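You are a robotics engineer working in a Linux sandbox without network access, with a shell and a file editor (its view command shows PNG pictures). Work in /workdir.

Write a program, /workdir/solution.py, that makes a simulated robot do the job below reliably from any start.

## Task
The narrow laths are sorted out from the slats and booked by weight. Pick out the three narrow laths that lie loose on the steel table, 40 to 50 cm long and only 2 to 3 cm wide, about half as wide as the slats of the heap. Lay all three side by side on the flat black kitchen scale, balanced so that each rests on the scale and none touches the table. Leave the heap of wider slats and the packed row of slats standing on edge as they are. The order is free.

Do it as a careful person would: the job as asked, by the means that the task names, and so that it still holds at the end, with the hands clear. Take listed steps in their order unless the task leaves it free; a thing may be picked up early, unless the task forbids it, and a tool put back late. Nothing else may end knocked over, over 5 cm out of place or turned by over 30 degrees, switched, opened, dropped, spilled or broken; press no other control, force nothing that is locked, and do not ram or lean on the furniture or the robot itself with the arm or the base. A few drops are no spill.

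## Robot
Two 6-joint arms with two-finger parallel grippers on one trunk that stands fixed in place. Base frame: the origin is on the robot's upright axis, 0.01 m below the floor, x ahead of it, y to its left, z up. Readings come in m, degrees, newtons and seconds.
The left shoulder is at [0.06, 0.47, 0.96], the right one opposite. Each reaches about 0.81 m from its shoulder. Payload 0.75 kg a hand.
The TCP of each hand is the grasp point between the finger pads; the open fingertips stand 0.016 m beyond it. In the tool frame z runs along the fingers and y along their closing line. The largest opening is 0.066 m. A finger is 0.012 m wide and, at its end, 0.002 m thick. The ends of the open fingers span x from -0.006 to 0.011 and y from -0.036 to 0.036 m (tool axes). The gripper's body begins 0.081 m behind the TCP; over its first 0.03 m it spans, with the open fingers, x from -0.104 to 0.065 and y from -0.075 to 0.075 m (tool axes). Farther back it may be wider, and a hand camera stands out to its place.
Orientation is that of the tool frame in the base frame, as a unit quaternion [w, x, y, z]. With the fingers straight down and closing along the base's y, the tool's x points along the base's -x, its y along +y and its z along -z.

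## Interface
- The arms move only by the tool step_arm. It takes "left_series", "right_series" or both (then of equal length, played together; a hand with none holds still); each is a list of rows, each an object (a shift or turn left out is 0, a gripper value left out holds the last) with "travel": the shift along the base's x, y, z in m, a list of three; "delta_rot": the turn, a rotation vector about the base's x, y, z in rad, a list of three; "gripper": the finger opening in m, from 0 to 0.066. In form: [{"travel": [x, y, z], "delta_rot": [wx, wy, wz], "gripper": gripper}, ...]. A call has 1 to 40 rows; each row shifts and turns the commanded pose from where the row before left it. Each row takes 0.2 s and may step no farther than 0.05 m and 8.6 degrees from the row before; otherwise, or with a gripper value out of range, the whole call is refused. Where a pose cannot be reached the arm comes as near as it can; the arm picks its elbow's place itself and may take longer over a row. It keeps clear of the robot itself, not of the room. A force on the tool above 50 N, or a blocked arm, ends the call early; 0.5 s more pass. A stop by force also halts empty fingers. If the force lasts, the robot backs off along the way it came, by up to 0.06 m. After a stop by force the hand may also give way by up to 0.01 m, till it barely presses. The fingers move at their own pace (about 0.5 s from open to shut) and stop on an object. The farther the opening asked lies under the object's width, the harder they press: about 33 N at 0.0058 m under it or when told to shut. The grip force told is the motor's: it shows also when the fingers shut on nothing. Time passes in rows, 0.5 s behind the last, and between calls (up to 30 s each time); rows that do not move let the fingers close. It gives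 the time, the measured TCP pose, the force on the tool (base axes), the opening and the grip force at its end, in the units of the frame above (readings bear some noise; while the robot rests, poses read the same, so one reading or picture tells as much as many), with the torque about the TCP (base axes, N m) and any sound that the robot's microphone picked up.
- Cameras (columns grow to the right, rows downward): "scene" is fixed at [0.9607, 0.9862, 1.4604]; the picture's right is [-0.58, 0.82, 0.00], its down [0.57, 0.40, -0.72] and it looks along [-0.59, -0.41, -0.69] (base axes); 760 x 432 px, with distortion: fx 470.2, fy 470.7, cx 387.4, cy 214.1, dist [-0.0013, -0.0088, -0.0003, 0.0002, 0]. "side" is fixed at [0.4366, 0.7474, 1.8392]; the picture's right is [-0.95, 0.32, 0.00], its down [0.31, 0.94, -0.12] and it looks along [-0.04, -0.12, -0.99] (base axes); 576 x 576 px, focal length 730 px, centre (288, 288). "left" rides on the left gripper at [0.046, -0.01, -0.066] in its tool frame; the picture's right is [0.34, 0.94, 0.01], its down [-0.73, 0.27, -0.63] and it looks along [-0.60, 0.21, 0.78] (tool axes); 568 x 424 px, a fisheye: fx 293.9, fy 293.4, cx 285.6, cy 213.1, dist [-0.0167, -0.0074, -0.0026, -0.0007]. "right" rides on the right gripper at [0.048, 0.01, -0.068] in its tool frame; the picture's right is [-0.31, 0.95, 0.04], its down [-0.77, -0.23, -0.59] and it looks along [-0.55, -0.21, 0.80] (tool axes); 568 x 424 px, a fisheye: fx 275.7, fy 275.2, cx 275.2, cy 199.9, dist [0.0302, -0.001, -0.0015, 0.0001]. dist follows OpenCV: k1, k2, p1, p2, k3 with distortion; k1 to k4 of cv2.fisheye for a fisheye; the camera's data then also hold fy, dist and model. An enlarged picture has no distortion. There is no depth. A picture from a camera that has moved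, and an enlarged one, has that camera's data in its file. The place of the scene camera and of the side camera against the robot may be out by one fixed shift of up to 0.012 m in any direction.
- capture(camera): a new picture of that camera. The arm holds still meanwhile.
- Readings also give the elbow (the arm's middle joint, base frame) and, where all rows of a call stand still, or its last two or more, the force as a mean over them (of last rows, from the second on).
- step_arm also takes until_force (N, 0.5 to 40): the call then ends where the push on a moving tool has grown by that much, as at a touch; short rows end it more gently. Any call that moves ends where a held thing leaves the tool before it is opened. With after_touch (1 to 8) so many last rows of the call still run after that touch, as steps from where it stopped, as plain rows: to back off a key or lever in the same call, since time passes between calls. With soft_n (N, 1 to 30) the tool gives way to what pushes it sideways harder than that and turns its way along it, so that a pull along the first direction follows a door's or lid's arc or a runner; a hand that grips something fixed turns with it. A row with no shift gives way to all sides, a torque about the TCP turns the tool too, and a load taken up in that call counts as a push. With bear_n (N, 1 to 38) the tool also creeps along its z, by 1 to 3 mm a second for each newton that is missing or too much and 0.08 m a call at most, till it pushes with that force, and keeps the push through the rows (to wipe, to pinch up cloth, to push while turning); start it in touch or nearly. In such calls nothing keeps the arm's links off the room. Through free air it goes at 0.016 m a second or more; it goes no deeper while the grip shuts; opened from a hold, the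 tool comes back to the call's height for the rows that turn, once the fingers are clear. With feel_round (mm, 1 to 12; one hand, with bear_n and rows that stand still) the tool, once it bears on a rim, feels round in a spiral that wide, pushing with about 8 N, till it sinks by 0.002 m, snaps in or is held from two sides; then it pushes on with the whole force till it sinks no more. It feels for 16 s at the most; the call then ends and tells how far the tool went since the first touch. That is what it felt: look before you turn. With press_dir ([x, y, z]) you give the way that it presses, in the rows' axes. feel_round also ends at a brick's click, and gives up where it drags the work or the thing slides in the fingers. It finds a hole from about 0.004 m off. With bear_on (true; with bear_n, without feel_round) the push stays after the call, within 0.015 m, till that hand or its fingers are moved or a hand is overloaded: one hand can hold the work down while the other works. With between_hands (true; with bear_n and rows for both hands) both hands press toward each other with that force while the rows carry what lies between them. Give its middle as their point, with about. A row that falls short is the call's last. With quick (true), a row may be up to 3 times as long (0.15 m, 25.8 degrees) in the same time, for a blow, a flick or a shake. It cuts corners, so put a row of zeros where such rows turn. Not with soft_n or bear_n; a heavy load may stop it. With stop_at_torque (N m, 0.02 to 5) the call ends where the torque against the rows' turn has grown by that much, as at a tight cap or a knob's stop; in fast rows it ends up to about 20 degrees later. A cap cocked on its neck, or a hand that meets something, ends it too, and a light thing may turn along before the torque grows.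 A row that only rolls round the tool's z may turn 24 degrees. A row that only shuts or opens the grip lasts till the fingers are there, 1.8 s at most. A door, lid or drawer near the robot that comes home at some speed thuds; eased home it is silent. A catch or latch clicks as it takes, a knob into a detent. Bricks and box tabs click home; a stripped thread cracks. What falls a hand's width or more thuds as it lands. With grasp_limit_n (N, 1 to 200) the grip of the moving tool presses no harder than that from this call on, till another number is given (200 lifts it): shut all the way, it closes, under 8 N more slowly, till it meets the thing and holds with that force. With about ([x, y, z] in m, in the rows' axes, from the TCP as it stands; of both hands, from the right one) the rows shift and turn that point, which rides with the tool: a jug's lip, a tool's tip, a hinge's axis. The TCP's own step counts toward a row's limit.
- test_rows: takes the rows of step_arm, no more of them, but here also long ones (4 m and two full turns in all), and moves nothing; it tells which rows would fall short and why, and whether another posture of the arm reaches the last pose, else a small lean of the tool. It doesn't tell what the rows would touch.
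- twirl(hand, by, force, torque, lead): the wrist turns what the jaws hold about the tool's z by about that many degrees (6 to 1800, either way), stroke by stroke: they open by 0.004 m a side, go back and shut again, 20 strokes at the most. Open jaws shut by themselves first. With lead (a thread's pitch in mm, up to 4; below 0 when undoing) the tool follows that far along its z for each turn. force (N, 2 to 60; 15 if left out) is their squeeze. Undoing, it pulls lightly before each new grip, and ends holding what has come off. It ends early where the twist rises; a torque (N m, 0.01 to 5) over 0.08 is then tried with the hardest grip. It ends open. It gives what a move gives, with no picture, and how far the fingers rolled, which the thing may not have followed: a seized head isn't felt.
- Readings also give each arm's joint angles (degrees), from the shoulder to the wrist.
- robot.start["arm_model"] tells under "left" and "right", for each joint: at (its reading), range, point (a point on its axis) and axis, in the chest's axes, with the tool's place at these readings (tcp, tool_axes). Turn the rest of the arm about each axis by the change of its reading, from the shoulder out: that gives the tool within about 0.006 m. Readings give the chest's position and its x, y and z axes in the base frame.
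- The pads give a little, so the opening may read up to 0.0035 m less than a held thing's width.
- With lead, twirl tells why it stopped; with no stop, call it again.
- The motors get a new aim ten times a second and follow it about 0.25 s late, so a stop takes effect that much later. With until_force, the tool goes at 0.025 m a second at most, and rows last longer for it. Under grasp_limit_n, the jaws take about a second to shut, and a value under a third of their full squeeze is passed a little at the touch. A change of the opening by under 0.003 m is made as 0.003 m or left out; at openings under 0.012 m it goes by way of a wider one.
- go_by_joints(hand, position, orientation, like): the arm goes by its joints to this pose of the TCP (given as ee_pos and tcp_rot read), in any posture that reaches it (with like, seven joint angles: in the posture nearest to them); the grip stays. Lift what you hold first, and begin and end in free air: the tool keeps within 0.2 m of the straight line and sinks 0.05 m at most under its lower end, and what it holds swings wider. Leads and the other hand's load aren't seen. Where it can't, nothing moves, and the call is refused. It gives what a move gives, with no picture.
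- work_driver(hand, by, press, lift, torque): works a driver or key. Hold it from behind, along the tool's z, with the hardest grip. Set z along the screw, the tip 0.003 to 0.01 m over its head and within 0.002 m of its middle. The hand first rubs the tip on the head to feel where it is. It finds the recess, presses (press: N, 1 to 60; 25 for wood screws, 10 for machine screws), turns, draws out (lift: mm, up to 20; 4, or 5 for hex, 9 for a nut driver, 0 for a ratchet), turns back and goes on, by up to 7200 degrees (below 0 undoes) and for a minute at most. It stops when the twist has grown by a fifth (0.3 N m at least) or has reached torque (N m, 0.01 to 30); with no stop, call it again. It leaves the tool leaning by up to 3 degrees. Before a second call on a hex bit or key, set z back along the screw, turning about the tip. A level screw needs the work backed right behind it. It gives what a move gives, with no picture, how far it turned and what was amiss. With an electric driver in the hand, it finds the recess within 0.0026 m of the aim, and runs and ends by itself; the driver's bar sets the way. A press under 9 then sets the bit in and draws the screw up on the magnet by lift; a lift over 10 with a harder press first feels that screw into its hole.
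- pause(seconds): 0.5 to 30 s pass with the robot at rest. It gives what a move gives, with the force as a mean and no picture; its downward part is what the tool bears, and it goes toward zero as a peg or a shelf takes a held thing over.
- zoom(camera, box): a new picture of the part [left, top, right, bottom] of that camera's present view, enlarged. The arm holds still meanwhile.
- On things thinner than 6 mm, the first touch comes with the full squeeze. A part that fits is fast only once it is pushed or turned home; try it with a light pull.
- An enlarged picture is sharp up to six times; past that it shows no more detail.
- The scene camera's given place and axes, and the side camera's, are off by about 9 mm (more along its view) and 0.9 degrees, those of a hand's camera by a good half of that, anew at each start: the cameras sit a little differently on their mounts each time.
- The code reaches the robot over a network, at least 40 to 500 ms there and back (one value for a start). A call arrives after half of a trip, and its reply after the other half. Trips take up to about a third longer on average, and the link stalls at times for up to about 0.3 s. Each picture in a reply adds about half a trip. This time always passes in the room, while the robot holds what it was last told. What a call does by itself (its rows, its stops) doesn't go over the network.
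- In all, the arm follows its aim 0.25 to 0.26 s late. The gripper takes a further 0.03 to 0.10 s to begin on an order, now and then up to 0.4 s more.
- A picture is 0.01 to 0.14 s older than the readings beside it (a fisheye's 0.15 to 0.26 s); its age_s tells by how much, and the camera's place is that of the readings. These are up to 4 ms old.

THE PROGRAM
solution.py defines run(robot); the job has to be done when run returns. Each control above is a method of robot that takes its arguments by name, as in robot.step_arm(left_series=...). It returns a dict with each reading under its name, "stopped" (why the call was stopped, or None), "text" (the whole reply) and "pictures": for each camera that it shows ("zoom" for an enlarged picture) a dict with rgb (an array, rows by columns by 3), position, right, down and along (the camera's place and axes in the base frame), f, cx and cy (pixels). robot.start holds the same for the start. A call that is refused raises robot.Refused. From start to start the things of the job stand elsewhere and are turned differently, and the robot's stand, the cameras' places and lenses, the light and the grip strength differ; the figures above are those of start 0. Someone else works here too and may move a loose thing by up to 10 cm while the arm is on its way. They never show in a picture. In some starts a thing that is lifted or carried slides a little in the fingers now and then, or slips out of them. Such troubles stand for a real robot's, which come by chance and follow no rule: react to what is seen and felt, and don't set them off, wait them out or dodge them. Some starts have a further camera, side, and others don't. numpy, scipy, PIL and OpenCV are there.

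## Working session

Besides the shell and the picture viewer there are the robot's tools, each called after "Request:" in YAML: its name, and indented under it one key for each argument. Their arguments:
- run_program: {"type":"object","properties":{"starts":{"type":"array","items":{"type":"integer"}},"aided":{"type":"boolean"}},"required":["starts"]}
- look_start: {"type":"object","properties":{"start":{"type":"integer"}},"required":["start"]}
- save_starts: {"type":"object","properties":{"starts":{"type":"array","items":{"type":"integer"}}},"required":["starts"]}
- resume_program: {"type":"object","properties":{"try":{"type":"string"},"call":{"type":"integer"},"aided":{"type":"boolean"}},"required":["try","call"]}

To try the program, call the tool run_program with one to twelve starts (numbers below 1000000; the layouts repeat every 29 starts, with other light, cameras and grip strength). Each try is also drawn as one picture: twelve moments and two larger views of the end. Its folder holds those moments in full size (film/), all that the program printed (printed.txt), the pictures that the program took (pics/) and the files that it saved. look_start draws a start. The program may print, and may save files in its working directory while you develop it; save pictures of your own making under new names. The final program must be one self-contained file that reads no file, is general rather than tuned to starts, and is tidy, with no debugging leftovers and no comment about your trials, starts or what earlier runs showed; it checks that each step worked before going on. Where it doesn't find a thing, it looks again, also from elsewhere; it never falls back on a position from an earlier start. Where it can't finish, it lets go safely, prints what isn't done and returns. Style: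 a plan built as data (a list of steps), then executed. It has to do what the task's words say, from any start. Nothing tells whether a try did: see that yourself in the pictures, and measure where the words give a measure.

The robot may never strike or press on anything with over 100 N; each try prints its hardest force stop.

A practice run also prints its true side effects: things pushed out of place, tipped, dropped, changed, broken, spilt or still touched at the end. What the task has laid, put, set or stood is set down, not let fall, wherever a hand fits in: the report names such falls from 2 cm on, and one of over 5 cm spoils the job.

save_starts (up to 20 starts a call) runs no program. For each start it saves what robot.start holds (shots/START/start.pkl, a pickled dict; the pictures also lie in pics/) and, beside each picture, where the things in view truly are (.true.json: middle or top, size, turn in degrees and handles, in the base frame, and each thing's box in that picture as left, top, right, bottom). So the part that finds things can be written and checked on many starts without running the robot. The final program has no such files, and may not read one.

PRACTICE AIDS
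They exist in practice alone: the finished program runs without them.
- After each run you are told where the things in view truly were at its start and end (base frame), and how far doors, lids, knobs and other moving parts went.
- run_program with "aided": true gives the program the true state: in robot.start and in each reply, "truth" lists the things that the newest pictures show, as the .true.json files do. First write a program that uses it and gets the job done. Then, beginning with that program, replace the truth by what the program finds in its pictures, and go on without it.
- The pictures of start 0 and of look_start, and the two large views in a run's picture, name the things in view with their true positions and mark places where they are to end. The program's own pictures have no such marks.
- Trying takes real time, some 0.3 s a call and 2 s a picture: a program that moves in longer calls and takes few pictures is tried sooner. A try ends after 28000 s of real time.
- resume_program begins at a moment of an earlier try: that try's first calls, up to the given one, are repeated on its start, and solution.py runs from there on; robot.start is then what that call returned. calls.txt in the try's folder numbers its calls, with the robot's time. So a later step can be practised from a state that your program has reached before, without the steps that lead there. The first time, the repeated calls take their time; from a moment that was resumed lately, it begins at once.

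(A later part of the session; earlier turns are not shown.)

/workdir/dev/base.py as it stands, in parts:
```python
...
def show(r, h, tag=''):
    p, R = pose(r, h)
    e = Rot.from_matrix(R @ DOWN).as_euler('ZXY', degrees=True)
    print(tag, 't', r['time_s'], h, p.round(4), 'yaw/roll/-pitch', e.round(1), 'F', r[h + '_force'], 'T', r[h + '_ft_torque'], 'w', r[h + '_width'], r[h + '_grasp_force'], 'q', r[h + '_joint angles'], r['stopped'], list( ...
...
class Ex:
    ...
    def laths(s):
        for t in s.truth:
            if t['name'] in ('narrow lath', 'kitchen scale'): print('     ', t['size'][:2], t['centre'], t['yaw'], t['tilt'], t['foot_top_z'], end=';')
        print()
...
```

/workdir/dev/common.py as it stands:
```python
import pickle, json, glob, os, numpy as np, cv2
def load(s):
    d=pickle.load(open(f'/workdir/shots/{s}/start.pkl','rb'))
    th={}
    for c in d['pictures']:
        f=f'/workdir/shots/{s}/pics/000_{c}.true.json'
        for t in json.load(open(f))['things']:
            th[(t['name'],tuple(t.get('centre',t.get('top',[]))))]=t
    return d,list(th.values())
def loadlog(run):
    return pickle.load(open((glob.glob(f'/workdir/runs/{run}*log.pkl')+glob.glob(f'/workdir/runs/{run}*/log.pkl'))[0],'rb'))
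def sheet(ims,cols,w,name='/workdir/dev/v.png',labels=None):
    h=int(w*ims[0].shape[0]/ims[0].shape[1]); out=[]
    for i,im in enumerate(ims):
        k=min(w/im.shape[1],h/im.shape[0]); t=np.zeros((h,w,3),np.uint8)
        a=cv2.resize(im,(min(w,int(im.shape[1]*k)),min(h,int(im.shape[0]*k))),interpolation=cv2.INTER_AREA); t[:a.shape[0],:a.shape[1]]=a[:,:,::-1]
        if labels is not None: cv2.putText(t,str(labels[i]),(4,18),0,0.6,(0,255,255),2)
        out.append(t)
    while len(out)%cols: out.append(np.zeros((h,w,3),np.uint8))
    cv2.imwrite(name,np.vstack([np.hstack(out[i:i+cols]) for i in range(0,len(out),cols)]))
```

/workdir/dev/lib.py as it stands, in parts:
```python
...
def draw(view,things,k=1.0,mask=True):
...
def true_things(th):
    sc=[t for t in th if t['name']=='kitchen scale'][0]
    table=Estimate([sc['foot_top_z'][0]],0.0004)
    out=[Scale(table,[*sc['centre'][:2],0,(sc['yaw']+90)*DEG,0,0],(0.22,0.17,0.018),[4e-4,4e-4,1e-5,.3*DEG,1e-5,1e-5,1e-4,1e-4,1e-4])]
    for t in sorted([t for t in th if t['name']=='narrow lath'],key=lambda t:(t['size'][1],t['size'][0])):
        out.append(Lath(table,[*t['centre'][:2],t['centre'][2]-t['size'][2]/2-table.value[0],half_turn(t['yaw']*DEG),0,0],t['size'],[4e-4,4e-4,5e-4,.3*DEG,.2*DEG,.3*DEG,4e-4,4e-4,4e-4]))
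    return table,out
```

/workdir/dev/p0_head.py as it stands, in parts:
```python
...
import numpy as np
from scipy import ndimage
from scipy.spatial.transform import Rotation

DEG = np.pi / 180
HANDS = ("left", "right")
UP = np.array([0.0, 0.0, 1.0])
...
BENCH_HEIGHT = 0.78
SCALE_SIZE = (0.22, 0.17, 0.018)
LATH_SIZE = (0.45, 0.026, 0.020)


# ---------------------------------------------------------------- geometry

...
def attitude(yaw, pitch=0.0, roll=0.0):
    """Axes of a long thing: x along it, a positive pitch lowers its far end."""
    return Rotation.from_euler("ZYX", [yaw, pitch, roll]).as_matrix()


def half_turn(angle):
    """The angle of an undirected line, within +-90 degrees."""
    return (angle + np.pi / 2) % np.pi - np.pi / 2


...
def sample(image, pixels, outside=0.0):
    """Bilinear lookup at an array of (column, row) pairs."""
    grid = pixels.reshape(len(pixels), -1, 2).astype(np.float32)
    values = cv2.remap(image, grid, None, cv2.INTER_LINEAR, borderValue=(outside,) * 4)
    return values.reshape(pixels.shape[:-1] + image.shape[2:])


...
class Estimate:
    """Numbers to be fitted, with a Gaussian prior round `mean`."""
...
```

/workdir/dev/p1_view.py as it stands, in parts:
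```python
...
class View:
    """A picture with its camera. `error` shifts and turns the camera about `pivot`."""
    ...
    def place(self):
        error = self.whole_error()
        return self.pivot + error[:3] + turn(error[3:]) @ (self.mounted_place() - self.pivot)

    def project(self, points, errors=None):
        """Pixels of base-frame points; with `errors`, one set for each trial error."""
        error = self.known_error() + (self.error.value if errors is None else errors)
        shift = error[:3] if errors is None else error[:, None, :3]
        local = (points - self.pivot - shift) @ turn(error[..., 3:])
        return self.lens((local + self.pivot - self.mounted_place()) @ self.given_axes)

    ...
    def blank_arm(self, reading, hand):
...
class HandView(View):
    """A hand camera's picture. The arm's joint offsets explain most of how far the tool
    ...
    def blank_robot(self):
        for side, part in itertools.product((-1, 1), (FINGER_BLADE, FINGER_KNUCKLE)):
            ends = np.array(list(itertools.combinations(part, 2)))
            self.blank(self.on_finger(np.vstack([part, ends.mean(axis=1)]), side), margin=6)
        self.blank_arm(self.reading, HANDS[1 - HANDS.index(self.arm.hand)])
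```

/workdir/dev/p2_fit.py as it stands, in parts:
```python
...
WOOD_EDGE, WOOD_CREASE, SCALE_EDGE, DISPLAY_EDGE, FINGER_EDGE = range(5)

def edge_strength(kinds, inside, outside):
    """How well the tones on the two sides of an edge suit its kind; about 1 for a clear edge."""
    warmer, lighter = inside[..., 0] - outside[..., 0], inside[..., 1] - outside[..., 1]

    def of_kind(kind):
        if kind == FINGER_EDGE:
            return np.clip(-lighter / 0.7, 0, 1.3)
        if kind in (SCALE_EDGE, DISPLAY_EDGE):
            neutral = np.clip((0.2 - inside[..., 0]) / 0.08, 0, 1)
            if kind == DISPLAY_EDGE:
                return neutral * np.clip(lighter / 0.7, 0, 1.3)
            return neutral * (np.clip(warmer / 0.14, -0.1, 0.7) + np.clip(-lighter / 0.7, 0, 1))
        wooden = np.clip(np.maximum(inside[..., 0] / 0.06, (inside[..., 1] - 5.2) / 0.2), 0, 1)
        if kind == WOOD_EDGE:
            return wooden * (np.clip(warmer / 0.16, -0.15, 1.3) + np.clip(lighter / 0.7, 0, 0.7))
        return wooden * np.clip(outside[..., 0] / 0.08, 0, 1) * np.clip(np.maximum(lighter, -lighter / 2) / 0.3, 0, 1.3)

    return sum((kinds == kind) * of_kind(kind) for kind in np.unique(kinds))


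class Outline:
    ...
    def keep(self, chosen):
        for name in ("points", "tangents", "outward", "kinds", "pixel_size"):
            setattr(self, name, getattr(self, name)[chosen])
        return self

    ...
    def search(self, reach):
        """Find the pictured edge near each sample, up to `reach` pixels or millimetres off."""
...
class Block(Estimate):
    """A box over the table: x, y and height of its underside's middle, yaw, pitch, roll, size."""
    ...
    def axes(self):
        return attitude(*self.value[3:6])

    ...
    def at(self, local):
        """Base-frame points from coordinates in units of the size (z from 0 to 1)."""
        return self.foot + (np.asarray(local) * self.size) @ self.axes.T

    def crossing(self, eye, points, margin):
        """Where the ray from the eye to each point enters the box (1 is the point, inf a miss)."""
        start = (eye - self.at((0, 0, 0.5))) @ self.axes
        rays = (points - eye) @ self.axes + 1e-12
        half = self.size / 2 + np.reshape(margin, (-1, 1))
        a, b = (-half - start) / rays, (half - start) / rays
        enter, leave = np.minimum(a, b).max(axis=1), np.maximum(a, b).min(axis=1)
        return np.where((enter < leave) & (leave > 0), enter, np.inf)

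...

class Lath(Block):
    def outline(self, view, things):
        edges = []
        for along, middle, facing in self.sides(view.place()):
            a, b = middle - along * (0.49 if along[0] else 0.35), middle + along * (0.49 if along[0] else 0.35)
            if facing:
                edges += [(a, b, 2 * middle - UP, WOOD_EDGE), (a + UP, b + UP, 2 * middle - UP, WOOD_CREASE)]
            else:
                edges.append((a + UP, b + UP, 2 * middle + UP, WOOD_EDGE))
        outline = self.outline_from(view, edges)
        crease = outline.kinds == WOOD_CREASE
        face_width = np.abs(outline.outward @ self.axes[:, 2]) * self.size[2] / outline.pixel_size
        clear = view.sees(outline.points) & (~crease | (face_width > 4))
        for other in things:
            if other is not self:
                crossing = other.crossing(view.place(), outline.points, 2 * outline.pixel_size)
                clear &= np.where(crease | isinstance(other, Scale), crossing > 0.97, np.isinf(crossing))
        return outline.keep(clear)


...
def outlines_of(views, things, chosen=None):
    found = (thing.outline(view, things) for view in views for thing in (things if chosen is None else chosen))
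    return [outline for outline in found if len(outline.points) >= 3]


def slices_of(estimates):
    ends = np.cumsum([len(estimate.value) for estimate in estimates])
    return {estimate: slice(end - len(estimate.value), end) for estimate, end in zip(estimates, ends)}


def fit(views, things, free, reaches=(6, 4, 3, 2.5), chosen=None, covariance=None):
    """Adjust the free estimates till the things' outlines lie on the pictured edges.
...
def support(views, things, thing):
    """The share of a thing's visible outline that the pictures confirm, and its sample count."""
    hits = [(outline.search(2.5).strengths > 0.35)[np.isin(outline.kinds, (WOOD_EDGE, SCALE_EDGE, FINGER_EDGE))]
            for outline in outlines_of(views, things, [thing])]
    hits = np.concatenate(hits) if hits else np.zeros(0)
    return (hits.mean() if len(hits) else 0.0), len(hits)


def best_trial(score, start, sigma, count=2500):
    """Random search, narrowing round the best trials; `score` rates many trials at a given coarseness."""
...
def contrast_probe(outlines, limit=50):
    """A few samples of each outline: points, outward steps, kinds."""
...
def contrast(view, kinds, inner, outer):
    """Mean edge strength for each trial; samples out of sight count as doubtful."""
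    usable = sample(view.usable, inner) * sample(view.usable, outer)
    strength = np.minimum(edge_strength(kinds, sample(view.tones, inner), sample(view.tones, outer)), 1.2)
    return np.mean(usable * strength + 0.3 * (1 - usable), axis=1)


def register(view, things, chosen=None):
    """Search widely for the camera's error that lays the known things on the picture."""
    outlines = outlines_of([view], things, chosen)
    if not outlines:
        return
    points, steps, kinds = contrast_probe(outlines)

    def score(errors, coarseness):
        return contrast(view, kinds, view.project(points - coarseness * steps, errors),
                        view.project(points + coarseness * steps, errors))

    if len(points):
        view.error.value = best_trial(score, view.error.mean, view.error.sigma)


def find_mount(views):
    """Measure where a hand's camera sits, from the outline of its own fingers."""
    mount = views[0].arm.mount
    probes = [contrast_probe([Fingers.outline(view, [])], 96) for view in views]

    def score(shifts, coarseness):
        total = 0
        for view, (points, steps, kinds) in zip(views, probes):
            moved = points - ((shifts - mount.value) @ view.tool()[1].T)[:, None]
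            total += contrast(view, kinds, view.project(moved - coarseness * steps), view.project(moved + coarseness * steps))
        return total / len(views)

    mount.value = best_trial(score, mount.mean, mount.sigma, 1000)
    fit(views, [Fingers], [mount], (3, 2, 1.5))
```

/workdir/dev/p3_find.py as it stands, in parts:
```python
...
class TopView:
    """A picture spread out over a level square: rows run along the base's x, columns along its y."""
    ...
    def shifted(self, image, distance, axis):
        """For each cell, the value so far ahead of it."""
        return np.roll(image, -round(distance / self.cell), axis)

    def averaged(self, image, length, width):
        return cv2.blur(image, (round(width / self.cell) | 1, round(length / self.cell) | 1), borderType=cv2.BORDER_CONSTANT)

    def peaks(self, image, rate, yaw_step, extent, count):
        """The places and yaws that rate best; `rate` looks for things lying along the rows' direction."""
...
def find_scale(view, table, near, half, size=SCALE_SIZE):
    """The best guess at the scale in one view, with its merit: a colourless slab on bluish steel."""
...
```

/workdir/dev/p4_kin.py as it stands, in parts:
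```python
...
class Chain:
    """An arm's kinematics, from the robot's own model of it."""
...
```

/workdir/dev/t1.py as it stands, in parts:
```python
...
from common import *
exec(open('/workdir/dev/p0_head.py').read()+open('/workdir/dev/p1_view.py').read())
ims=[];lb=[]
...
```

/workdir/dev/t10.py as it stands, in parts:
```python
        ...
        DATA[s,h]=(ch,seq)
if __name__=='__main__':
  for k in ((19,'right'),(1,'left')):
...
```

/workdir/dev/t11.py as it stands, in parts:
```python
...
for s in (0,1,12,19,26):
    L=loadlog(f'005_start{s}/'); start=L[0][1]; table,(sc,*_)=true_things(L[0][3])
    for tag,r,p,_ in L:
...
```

```bash
cd /workdir/dev; python - <<'E'
s=open('p2_fit.py').read()
s=s.replace('''def edge_strength(kinds''','''def woodiness(tones):
    return np.clip(np.maximum(tones[..., 0] / 0.06, (tones[..., 1] - 5.2) / 0.2), 0, 1)


def edge_strength(kinds''')
s=s.replace("wooden = np.clip(np.maximum(inside[..., 0] / 0.06, (inside[..., 1] - 5.2) / 0.2), 0, 1)","wooden = woodiness(inside)")
a=s.index("def register("); b=s.index("def find_mount")
s=s[:a]+'''def register(view, things, sigma):
    """Search widely for the camera's error that lays the known things on the picture."""
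    outlines = outlines_of([view], things)
    if not outlines:
        return
    points, steps, kinds = contrast_probe(outlines)

    def score(errors, coarseness):
        return contrast(view, kinds, view.project(points - coarseness * steps, errors),
                        view.project(points + coarseness * steps, errors))

    if len(points):
        view.error.value = best_trial(score, view.error.mean, np.array(sigma))


'''+s[b:]
s=s.replace('''    def crossing(self, eye''','''    def distance(self, points):
        """How far points lie outside the footprint, seen from above; below 0 inside."""
        beyond = np.abs((points - self.foot) @ attitude(self.yaw))[..., :2] - self.size[:2] / 2
        return np.linalg.norm(np.maximum(beyond, 0), axis=-1) + np.minimum(beyond.max(axis=-1), 0)

    def spine(self, count=81):
        """Points along the middle of the underside."""
        return self.at(np.linspace((-0.5, 0, 0), (0.5, 0, 0), count))

    def crossing(self, eye''')
s=s.replace('''class Lath(Block):
''','''class Lath(Block):
    FIRST_SIGHT = (0.02, 0.02, 0.008, 4 * DEG, 2 * DEG, 1 * DEG, 0.03, 0.005, 0.003)
    AT_REST = (0.02, 0.02, 0.001, 4 * DEG, 0.4 * DEG, 1 * DEG, 0.03, 0.005, 0.004)

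''')
open('p2_fit.py','w').write(s)
s=open('p0_head.py').read()
s=s.replace("LATH_SIZE = (0.45, 0.026, 0.020)\n","LATH_SIZE = (0.45, 0.026, 0.020)\nLATH_SMALLEST, LATH_LARGEST = (0.36, 0.013, 0.011), (0.55, 0.036, 0.035)\nLATH_COUNT = 3\n")
s=s.replace("from scipy import ndimage\n","from scipy.linalg import block_diag\n")
open('p0_head.py','w').write(s)
E
cat >> p3_find.py <<'E'


def wood_strips(view, table, things):
    """Stretches of narrow wood in one view that no known lath explains, each with its merit."""
    top = TopView(view, things[0].foot + 0.012 * UP, 0.48, 0.004)
    wood = woodiness(top.tones) * top.usable
    for lath in things[1:]:
        wood *= np.isinf(lath.crossing(view.place(), top.points.reshape(-1, 3), 0.003)).reshape(wood.shape)

    def rate(image):
        core, flank = image[..., 0], image[..., 0] + 0.5 * (1 - image[..., 1])
        flanks = [np.maximum(top.shifted(flank, step, 1), top.shifted(flank, -step, 1)) for step in (0.02, 0.028)]
        return top.averaged(np.maximum(core - np.minimum(*flanks), 0), 0.22, 0.012)

    return [(merit, Lath(table, [*point[:2], 0.002, yaw, 0, 0], (0.22, *LATH_SIZE[1:]), Lath.FIRST_SIGHT))
            for merit, point, yaw in top.peaks(np.dstack([wood, top.usable]), rate, 3, (0.3, 0.022), 4) if merit > 0.35]


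def find_ends(views, things, lath, shortest, longest):
    """Slide and stretch a lath along its line to the stretch where its long edges show."""
    line = Lath(lath.table, lath.value[:6], (1.0, *lath.size[1:]), 1)
    marks = np.arange(-0.5, 0.501, 0.004)
    gain = np.zeros(len(marks) - 1)
    for outline in outlines_of(views, [thing for thing in things if thing is not lath], [line]):
        outline.keep(outline.kinds == WOOD_EDGE)
        if len(outline.points):
            shown = np.minimum(outline.search(2.5).strengths, 0.6) - 0.25
            gain += np.histogram((outline.points - lath.foot) @ lath.axes[:, 0], marks, weights=shown)[0]
    total = np.concatenate([[0], np.cumsum(gain)])
    length, middle = marks - marks[:, None], (marks + marks[:, None]) / 2
    merit = total - total[:, None] - 3 * np.abs(middle) - 3 * length
    best = np.argmax(np.where((length >= shortest) & (length <= longest), merit, -np.inf))
    return middle.flat[best], length.flat[best]


def resting_pose(lath, things):
    """The height and pitch at which a lath comes to rest on the table and on what lies under it."""
    spine = lath.spine()
    along, height = np.linspace(-0.5, 0.5, len(spine)) * lath.size[0], np.zeros(len(spine))
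    for thing in things:
        tops = (spine - thing.foot) @ attitude(thing.yaw)[:, 0] * -np.tan(thing.value[4]) + thing.value[2] + thing.size[2]
        over = thing.distance(spine) < lath.size[1] / 2 - 0.006
        if isinstance(thing, Lath):
            over &= (thing is not lath) & (spine[:, 2] - lath.table.value[0] > tops - thing.size[2])
        height = np.where(over, np.maximum(height, tops), height)
    near, far = along < 0, along > 0
    slope = (height[far] - height[near, None]) / (along[far] - along[near, None])
    middle = height[far] - slope * along[far]
    return middle.max(), -np.arctan(slope.flat[np.argmax(middle)])


def grow_lath(views, things, lath):
    """Fit a whole lath to a strip of wood; tells whether it is one."""
    for _ in range(2):
        fit(views, things + [lath], [lath], (8, 5, 3), [lath])
        middle, lath.value[6] = find_ends(views, things, lath, 0.2, 0.8)
        lath.value[:3] += middle * lath.axes[:, 0]
        lath.mean[[0, 1, 3, 6]] = lath.value[[0, 1, 3, 6]]
        lath.mean[[2, 4]] = resting_pose(lath, things)
    lath.sigma = np.array(Lath.AT_REST)
    fit(views, things + [lath], [lath], (5, 4, 3), [lath])
    return support(views, things + [lath], lath)[0] > 0.6 and np.all((lath.size > LATH_SMALLEST) & (lath.size < LATH_LARGEST))


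# ---------------------------------------------------------------- what is known of the bench

class Bench:
    """The table, the scale, the laths and the cameras' errors, with their joint covariance."""
    NUDGED = (0.004, 0.004, 0, 1.5 * DEG, 0, 0, 0, 0, 0)
    MOVED = (0.03, 0.03, 0, 8 * DEG, 0, 0, 0, 0, 0)

    def __init__(self):
        self.estimates, self.covariance = [], np.zeros((0, 0))
        self.table = self.add(Estimate([BENCH_HEIGHT], 0.012))
        self.scale, self.laths = None, []
        self.registered = set()

    @property
    def things(self):
        return [self.scale, *self.laths]

    def add(self, estimate):
        self.estimates.append(estimate)
        self.covariance = block_diag(self.covariance, np.diag(estimate.sigma ** 2))
        return estimate

    def forget(self, lath):
        own = slices_of(self.estimates)[lath]
        self.covariance = np.delete(np.delete(self.covariance, own, axis=0), own, axis=1)
        self.estimates.remove(lath)
        self.laths.remove(lath)

    def loosen(self, estimate, sigma):
        """Allow for a change of this size in an estimate."""
        own = slices_of(self.estimates)[estimate]
        self.covariance[own, own] += np.diag(np.broadcast_to(sigma, estimate.value.shape) ** 2)

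    def doubt(self, estimate):
        return np.sqrt(np.diag(self.covariance)[slices_of(self.estimates)[estimate]])

    def adjust(self, views, reaches=(7, 5, 3, 2.5), chosen=None, keep=False):
        """Fit everything to the views; with `keep`, the result is the prior of the next fit."""
        passing = [view.error for view in views if view.error not in self.estimates]
        prior = block_diag(self.covariance, *(np.diag(error.sigma ** 2) for error in passing))
        covariance = fit(views, self.things, self.estimates + passing, reaches, chosen, prior)
        if keep:
            count = len(self.covariance)
            self.covariance = (covariance + covariance.T)[:count, :count] / 2 + 1e-12 * np.eye(count)
            for estimate in self.estimates:
                estimate.mean = estimate.value.copy()

    def locate_scale(self, views):
        """Search the views for the scale, wherever it stands."""
        size = SCALE_SIZE if self.scale is None else self.scale.size
        merit, seen = max((find_scale(view, self.table, (0.55, 0), 1.0, size) for view in views), key=lambda found: found[0])
        if merit < 0.4:
            return False
        if self.scale is None:
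            self.scale = self.add(seen)
        else:
            pose = [*seen.value[:2], self.scale.yaw + half_turn(seen.yaw - self.scale.yaw)]
            self.scale.value[[0, 1, 3]] = self.scale.mean[[0, 1, 3]] = pose
            self.loosen(self.scale, self.MOVED)
        return True

    def locate_laths(self, views):
        strips = [strip for view in views for strip in wood_strips(view, self.table, self.things)]
        for _, lath in sorted(strips, key=lambda strip: -strip[0]):
            if len(self.laths) < LATH_COUNT and not self.explains(lath):
                if grow_lath(views, self.things, lath) and not self.explains(lath):
                    self.laths.append(self.add(lath))
                    self.adjust(views, (5, 3))

    def explains(self, lath):
        return any(np.mean(other.distance(lath.spine()) < 0.004) > 0.5 for other in self.laths)
E
cat > t12.py <<'E'
from lib import *
def report(b,truth):
    table,T=true_things(truth)
    print('  table %+.1f'%((b.table.value[0]-table.value[0])*1000),'scale',((b.scale.foot-T[0].foot)*1000).round(),round((b.scale.yaw-T[0].yaw)/DEG,1),(b.scale.size*1000).round(1))
    for l in b.laths:
        rel=(l.foot-b.scale.foot)@b.scale.axes
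        t=min(T[1:],key=lambda t:np.linalg.norm((t.foot-T[0].foot)@T[0].axes-rel))
        print('   rel',((rel-(t.foot-T[0].foot)@T[0].axes)*1000).round(1),'yaw',round((l.yaw-b.scale.yaw-t.yaw+T[0].yaw)/DEG,1),'size',((l.size-t.size)*1000).round(1),t.size,'doubt',(b.doubt(l)[6:]*1000).round(1))
if __name__=='__main__':
  ims=[]
  for s in (0,1,12,19,26):
    L=loadlog(f'005_start{s}/'); start=L[0][1]; b=Bench(); t0=time.time()
    arms={h:Chain(start,h) for h in HANDS}
    for a in arms.values(): b.add(a.offsets)
    _,r,p,tr=L[1]; F=[View(p['scene'],b.add(Estimate(np.zeros(6),[.009]*3+[.7*DEG]*3)))]
    for v in F:
        for h in HANDS: v.blank_arm(r,h)
    b.locate_scale(F)
    V=[HandView(p[h],r,arms[h]) for t,r,p,_ in L if t=='view' for h in p]
    for h in HANDS:
        if [v for v in V if v.arm.hand==h]: find_mount([v for v in V if v.arm.hand==h])
    for v in V: v.blank_robot(); register(v,b.things,[.02,.02,.01]+[3*DEG]*3)
    for v in F: register(v,b.things,[.012]*3+[1*DEG]*3)
    b.adjust(V+F); print(s,support(V,b.things,b.scale),support(F,b.things,b.scale),time.time()-t0)
    b.locate_laths(V+F); b.adjust(V+F,keep=True); report(b,L[0][3]); print(time.time()-t0)
    ims+=[draw(v,b.things) for v in V[:2]+F]
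  sheet(ims,5,380)
E
python t12.py
```

```text
0 (np.float64(1.0), 93) (np.float64(0.9534883720930233), 43) 0.4094393253326416
  table -6.3 scale [-2.  4. -6.] -0.3 [220.9 169.1  17.7]
   rel [-0.7 -2.7 -0.4] yaw 0.5 size [-2.4 -1.5  0.1] [0.5   0.028 0.017] doubt [4.  0.5 1.4]
   rel [-0.6 -1.2 -0.6] yaw -0.2 size [-1.9 -0.3  0.2] [0.405 0.028 0.022] doubt [3.3 0.6 1.4]
   rel [-3.7  1.8 -1.2] yaw 1.1 size [-2.9  0.4 -1. ] [0.406 0.022 0.021] doubt [3.7 0.6 0.9]
1.0049798488616943
1 (np.float64(1.0), 129) (np.float64(0.8666666666666667), 45) 0.44577455520629883
  table +1.3 scale [ 3. -4.  1.] 0.5 [219.7 168.2  17.6]
   rel [-0.9  0.4  0.4] yaw 0.1 size [-4.5 -0.3 -0.7] [0.405 0.028 0.022] doubt [3.1 0.4 1.1]
   rel [-0.3  0.4  0.5] yaw -0.7 size [-6.1 -1.  -0.3] [0.5   0.028 0.017] doubt [3.9 0.5 1. ]
   rel [3.9 0.3 1. ] yaw -0.2 size [ 3.7 -0.1 -1.2] [0.406 0.022 0.021] doubt [3.3 0.6 0.8]
1.218003273010254
12 (np.float64(0.9924242424242424), 132) (np.float64(0.94), 50) 0.42980384826660156
  table -0.1 scale [ 7. -1. -0.] 0.5 [221.7 170.4  17.9]
   rel [ 2.4  2.2 -0.4] yaw -0.0 size [ 6.   0.3 -0.6] [0.406 0.022 0.021] doubt [5.4 0.4 0.9]
   rel [-0.6 -2.5 -1.2] yaw -0.2 size [ 3.3 -0.5 -0.2] [0.405 0.028 0.022] doubt [3.7 0.6 0.7]
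   rel [12.6 -2.9 -0.3] yaw -0.4 size [28.7 -0.2 -0.8] [0.5   0.028 0.017] doubt [5.2 0.7 0.8]
1.197737693786621
19 (np.float64(1.0), 71) (np.float64(0.68), 50) 0.34921717643737793
  table -14.5 scale [  8.   7. -14.] 1.3 [220.9 173.4  17.9]
   rel [ 3.8  4.7 -0.9] yaw -0.2 size [12.8  1.1 -1.5] [0.406 0.022 0.021] doubt [5.4 0.6 1.1]
   rel [-1.8 -5.9  0.3] yaw -0.1 size [ 7.  -1.8  0.6] [0.405 0.028 0.022] doubt [6.9 0.6 0.8]
   rel [ 2.3 -6.9 -0.8] yaw 0.1 size [15.4  0.1 -0.6] [0.5   0.028 0.017] doubt [6.2 0.7 0.7]
1.0121490955352783
26 (np.float64(1.0), 88) (np.float64(1.0), 46) 0.35440564155578613
  table -1.9 scale [ 6.  6. -2.] 0.5 [221.4 170.5  17.8]
   rel [0.8 3.2 0.8] yaw 0.3 size [ 3.6 -0.3 -0.1] [0.406 0.022 0.021] doubt [4.9 0.5 1.2]
   rel [ 0.5 -2.2  0.3] yaw -0.5 size [ 3.7 -0.2 -0.2] [0.405 0.028 0.022] doubt [4.5 0.6 1.3]
   rel [-8.8 -2.4  0.3] yaw -0.5 size [18.7 -0.3 -0.2] [0.5   0.028 0.017] doubt [6.4 0.5 1.4]
0.9403195381164551
```

```bash
cd /workdir/dev; cat > t13.py <<'E'
from lib import *
from collections import Counter
for s in range(29):
    d,th=load(s); table,(sc,*L)=true_things(th); out=[]
    if s==1: print(Counter(t['name'] for t in th))
    O=[(Block(table,[*t['centre'][:2],0,t['yaw']*DEG,0,0],t['size'],1),t) for t in th if 'size' in t and t['name'] not in('narrow lath','kitchen scale') and t['foot_top_z'][1]>table.value[0]+0.008]
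    for l in (L[0],L[2]):
        for dd in (0.0,0.06,0.12):
            p=l.foot-dd*l.axes[:,0]; b,t=min(O,key=lambda o:o[0].distance(p))
            out.append('%3d/%3d'%(b.distance(p)*1000,(t['foot_top_z'][1]-table.value[0])*1000))
        out.append(t['name'][:7]+'|')
    print(s,*out)
E
python t13.py
```

```text
0 100/104  96/104  91/104 stacked| 450/104 450/104 450/104 stacked|
Counter({'stacked slat': 10, 'narrow lath': 3, 'kitchen scale': 1, 'short wooden slat': 1, 'short wide slat': 1})
1 363/102 353/102 344/102 stacked| 706/102 706/102 706/102 stacked|
2 123/ 51 119/ 51 115/ 51 stacked| 450/ 51 450/ 51 450/ 51 stacked|
3  97/ 51  86/ 51  76/ 51 stacked| 141/ 38 164/ 38 186/ 38 wooden |
4 117/103 131/103 146/103 stacked| 162/ 38 181/ 38 201/ 38 wooden |
5 450/124 454/124 458/124 short w| 800/124 791/124 782/124 short w|
6 100/103  84/103  69/103 stacked| 451/103 451/103 451/103 stacked|
7  98/103  79/103  59/103 stacked| 449/103 449/103 449/103 stacked|
8 112/ 51 121/ 51 131/ 51 stacked| 450/ 51 450/ 51 450/ 51 stacked|
9 105/ 51 108/ 51 111/ 51 stacked| 450/ 51 450/ 51 450/ 51 stacked|
10 410/102 429/102 447/102 stacked| 746/102 746/102 746/102 stacked|
11 113/ 51 110/ 51 107/ 51 stacked| 450/ 51 450/ 51 450/ 51 stacked|
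12  99/104 110/104 121/104 stacked| 450/104 450/104 450/104 stacked|
13 411/103 406/103 401/103 stacked| 746/103 746/103 746/103 stacked|
14 116/ 51 108/ 51 100/ 51 stacked| 450/ 51 450/ 51 450/ 51 stacked|
15 100/ 51  81/ 51  61/ 51 stacked| 449/ 51 449/ 51 449/ 51 stacked|
16 103/ 51 118/ 51 134/ 51 stacked| 451/ 51 451/ 51 451/ 51 stacked|
17 110/103 104/103  98/103 stacked| 449/103 449/103 449/103 stacked|
18 102/ 51 121/ 51 140/ 51 stacked| 450/ 51 450/ 51 450/ 51 stacked|
19 120/ 51 106/ 51  93/ 51 stacked| 151/ 39 171/ 39 192/ 39 wooden |
20 100/ 51  85/ 51  71/ 51 stacked| 450/ 51 450/ 51 450/ 51 stacked|
21 117/103 125/103 134/103 stacked| 451/103 451/103 451/103 stacked|
22 444/103 434/124 419/124 short w| 778/124 764/124 751/124 short w|
23 103/103 121/103 138/103 stacked| 161/ 38 180/ 38 200/ 38 wooden |
24 403/103 422/103 440/103 stacked| 746/103 746/103 746/103 stacked|
25 102/103 103/103 104/103 stacked| 449/103 449/103 449/103 stacked|
26 434/103 442/124 443/124 short w| 778/124 764/124 751/124 short w|
27 104/103 117/103 131/103 stacked| 450/103 450/103 450/103 stacked|
28 102/103  87/103  73/103 stacked| 450/103 450/103 450/103 stacked|
```

```bash
cd /workdir/dev; cat > t14.py <<'E'
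from lib import *
ims=[];lab=[]
for s in (1,2,4,5,7,9,11,14,16,20,22,27):
    d,th=load(s); table,T=true_things(th); sc=T[0]
    v=View(d['pictures']['side'],Estimate(np.zeros(6),[.012]*3+[1*DEG]*3)); register(v,T,v.error.sigma); fit([v],T,[v.error])
    a=np.arange(0.4,-0.36,-0.002); b=np.arange(0.4,-0.4,-0.002)
    g=sc.foot+a[:,None,None]*sc.axes[:,0]+b[None,:,None]*sc.axes[:,1]
    im=sample(np.asarray(v.picture['rgb']),v.project(g))
    for x in np.arange(-0.3,0.31,0.1):
        for y in np.arange(-0.3,0.31,0.1): cv2.circle(im,(int((0.4-y)/0.002),int((0.4-x)/0.002)),2,(255,0,0),-1)
    ims.append(im);lab.append(s)
sheet(ims,4,400,labels=lab)
E
python t14.py
```

```text
(no output)
```

View /workdir/dev/v.png

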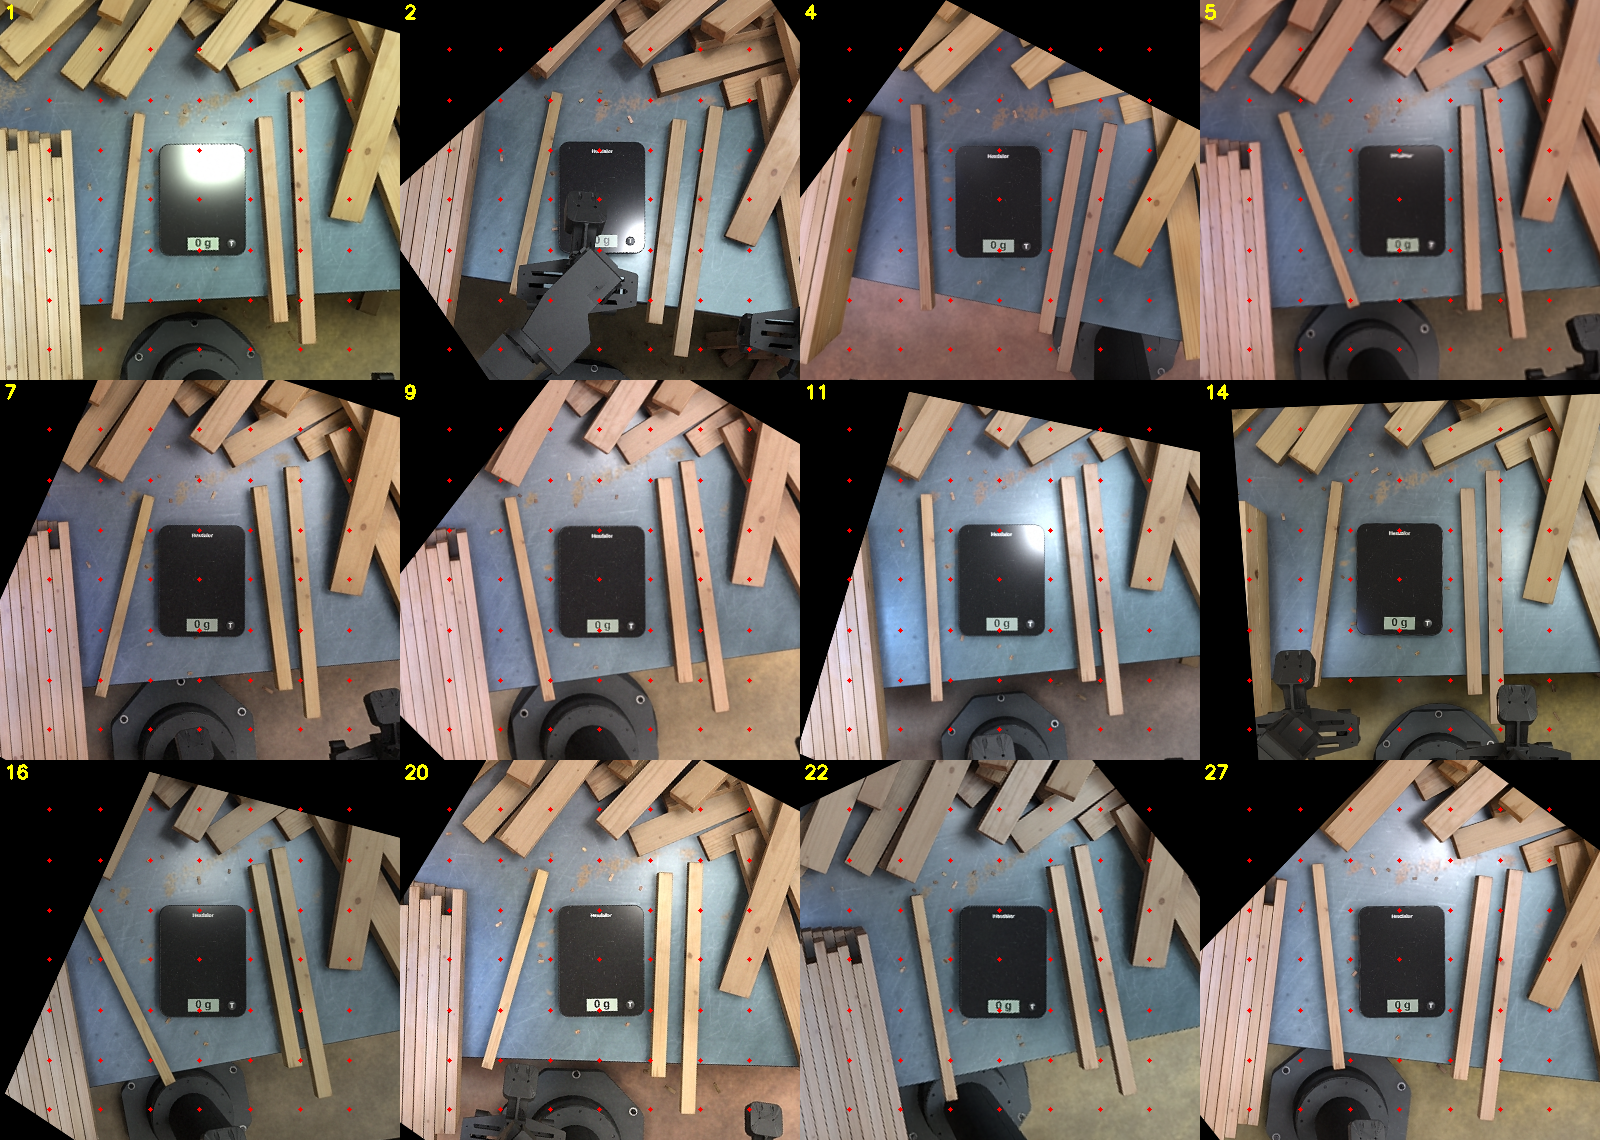

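```bash
cd /workdir/dev; cat > t15.py <<'E'
from lib import *
ims=[];lab=[]
for run in ('003','004'):
  for t,r,p,_ in loadlog(run):
    for h in HANDS:
        if h in p and t!='start' and 0.01<r[h+'_width']<0.03: ims.append(p[h]['rgb']);lab.append(f'{t} {h}')
print(lab)
sheet(ims[:8],4,400,labels=lab)
E
python t15.py
```

```text
Traceback (most recent call last):
  File "/workdir/dev/t15.py", line 4, in <module>
    for t,r,p,_ in loadlog(run):
                   ~~~~~~~^^^^^
  File "/workdir/dev/common.py", line 11, in loadlog
    return pickle.load(open((glob.glob(f'/workdir/runs/{run}*log.pkl')+glob.glob(f'/workdir/runs/{run}*/log.pkl'))[0],'rb'))
                            ~~~~~~~~~~~~~~~~~~~~~~~~~~~~~~~~~~~~~~~~~~~~~~~~~~~~~~~~~~~~~~~~~~~~~~~~~~~~~~~~~~~~~~^^^
IndexError: list index out of range
```

View /workdir/dev/v.png

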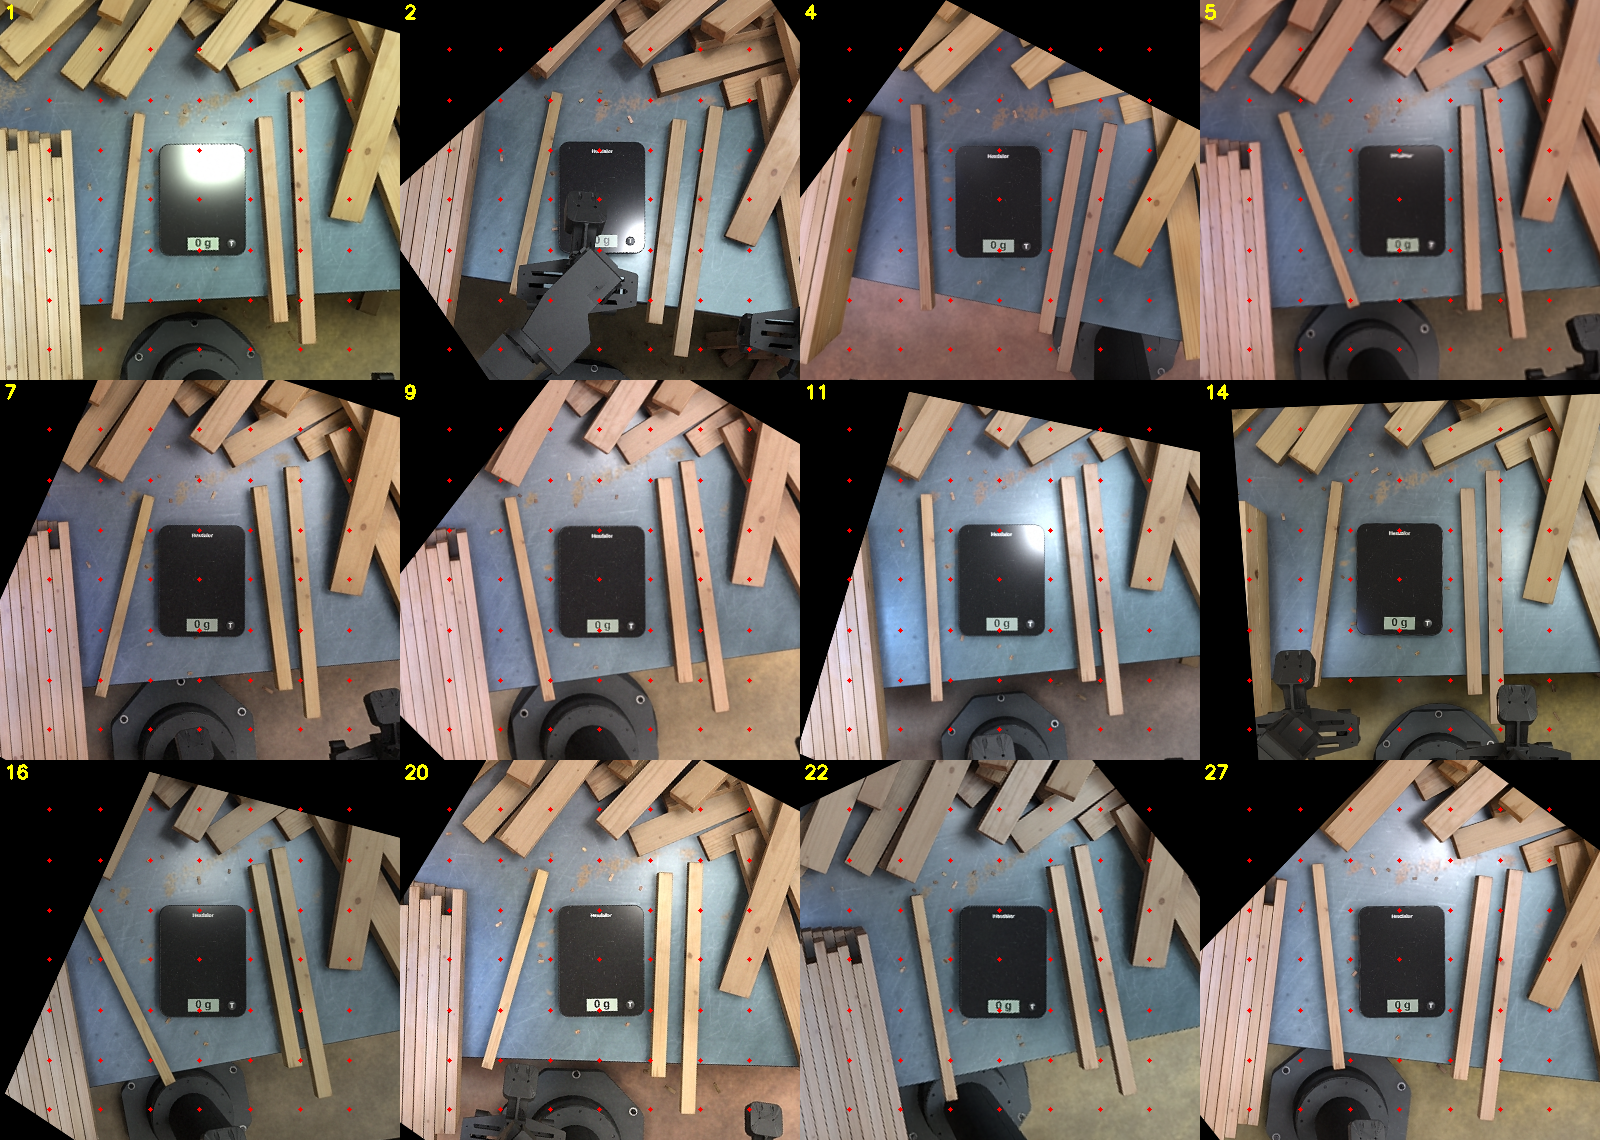

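```bash
cd /workdir/dev; sed -i "s/('003','004')/('004',)/" t15.py; python t15.py
```

```text
['shut right', 'lift right', 'shut left', 'lift left']
```

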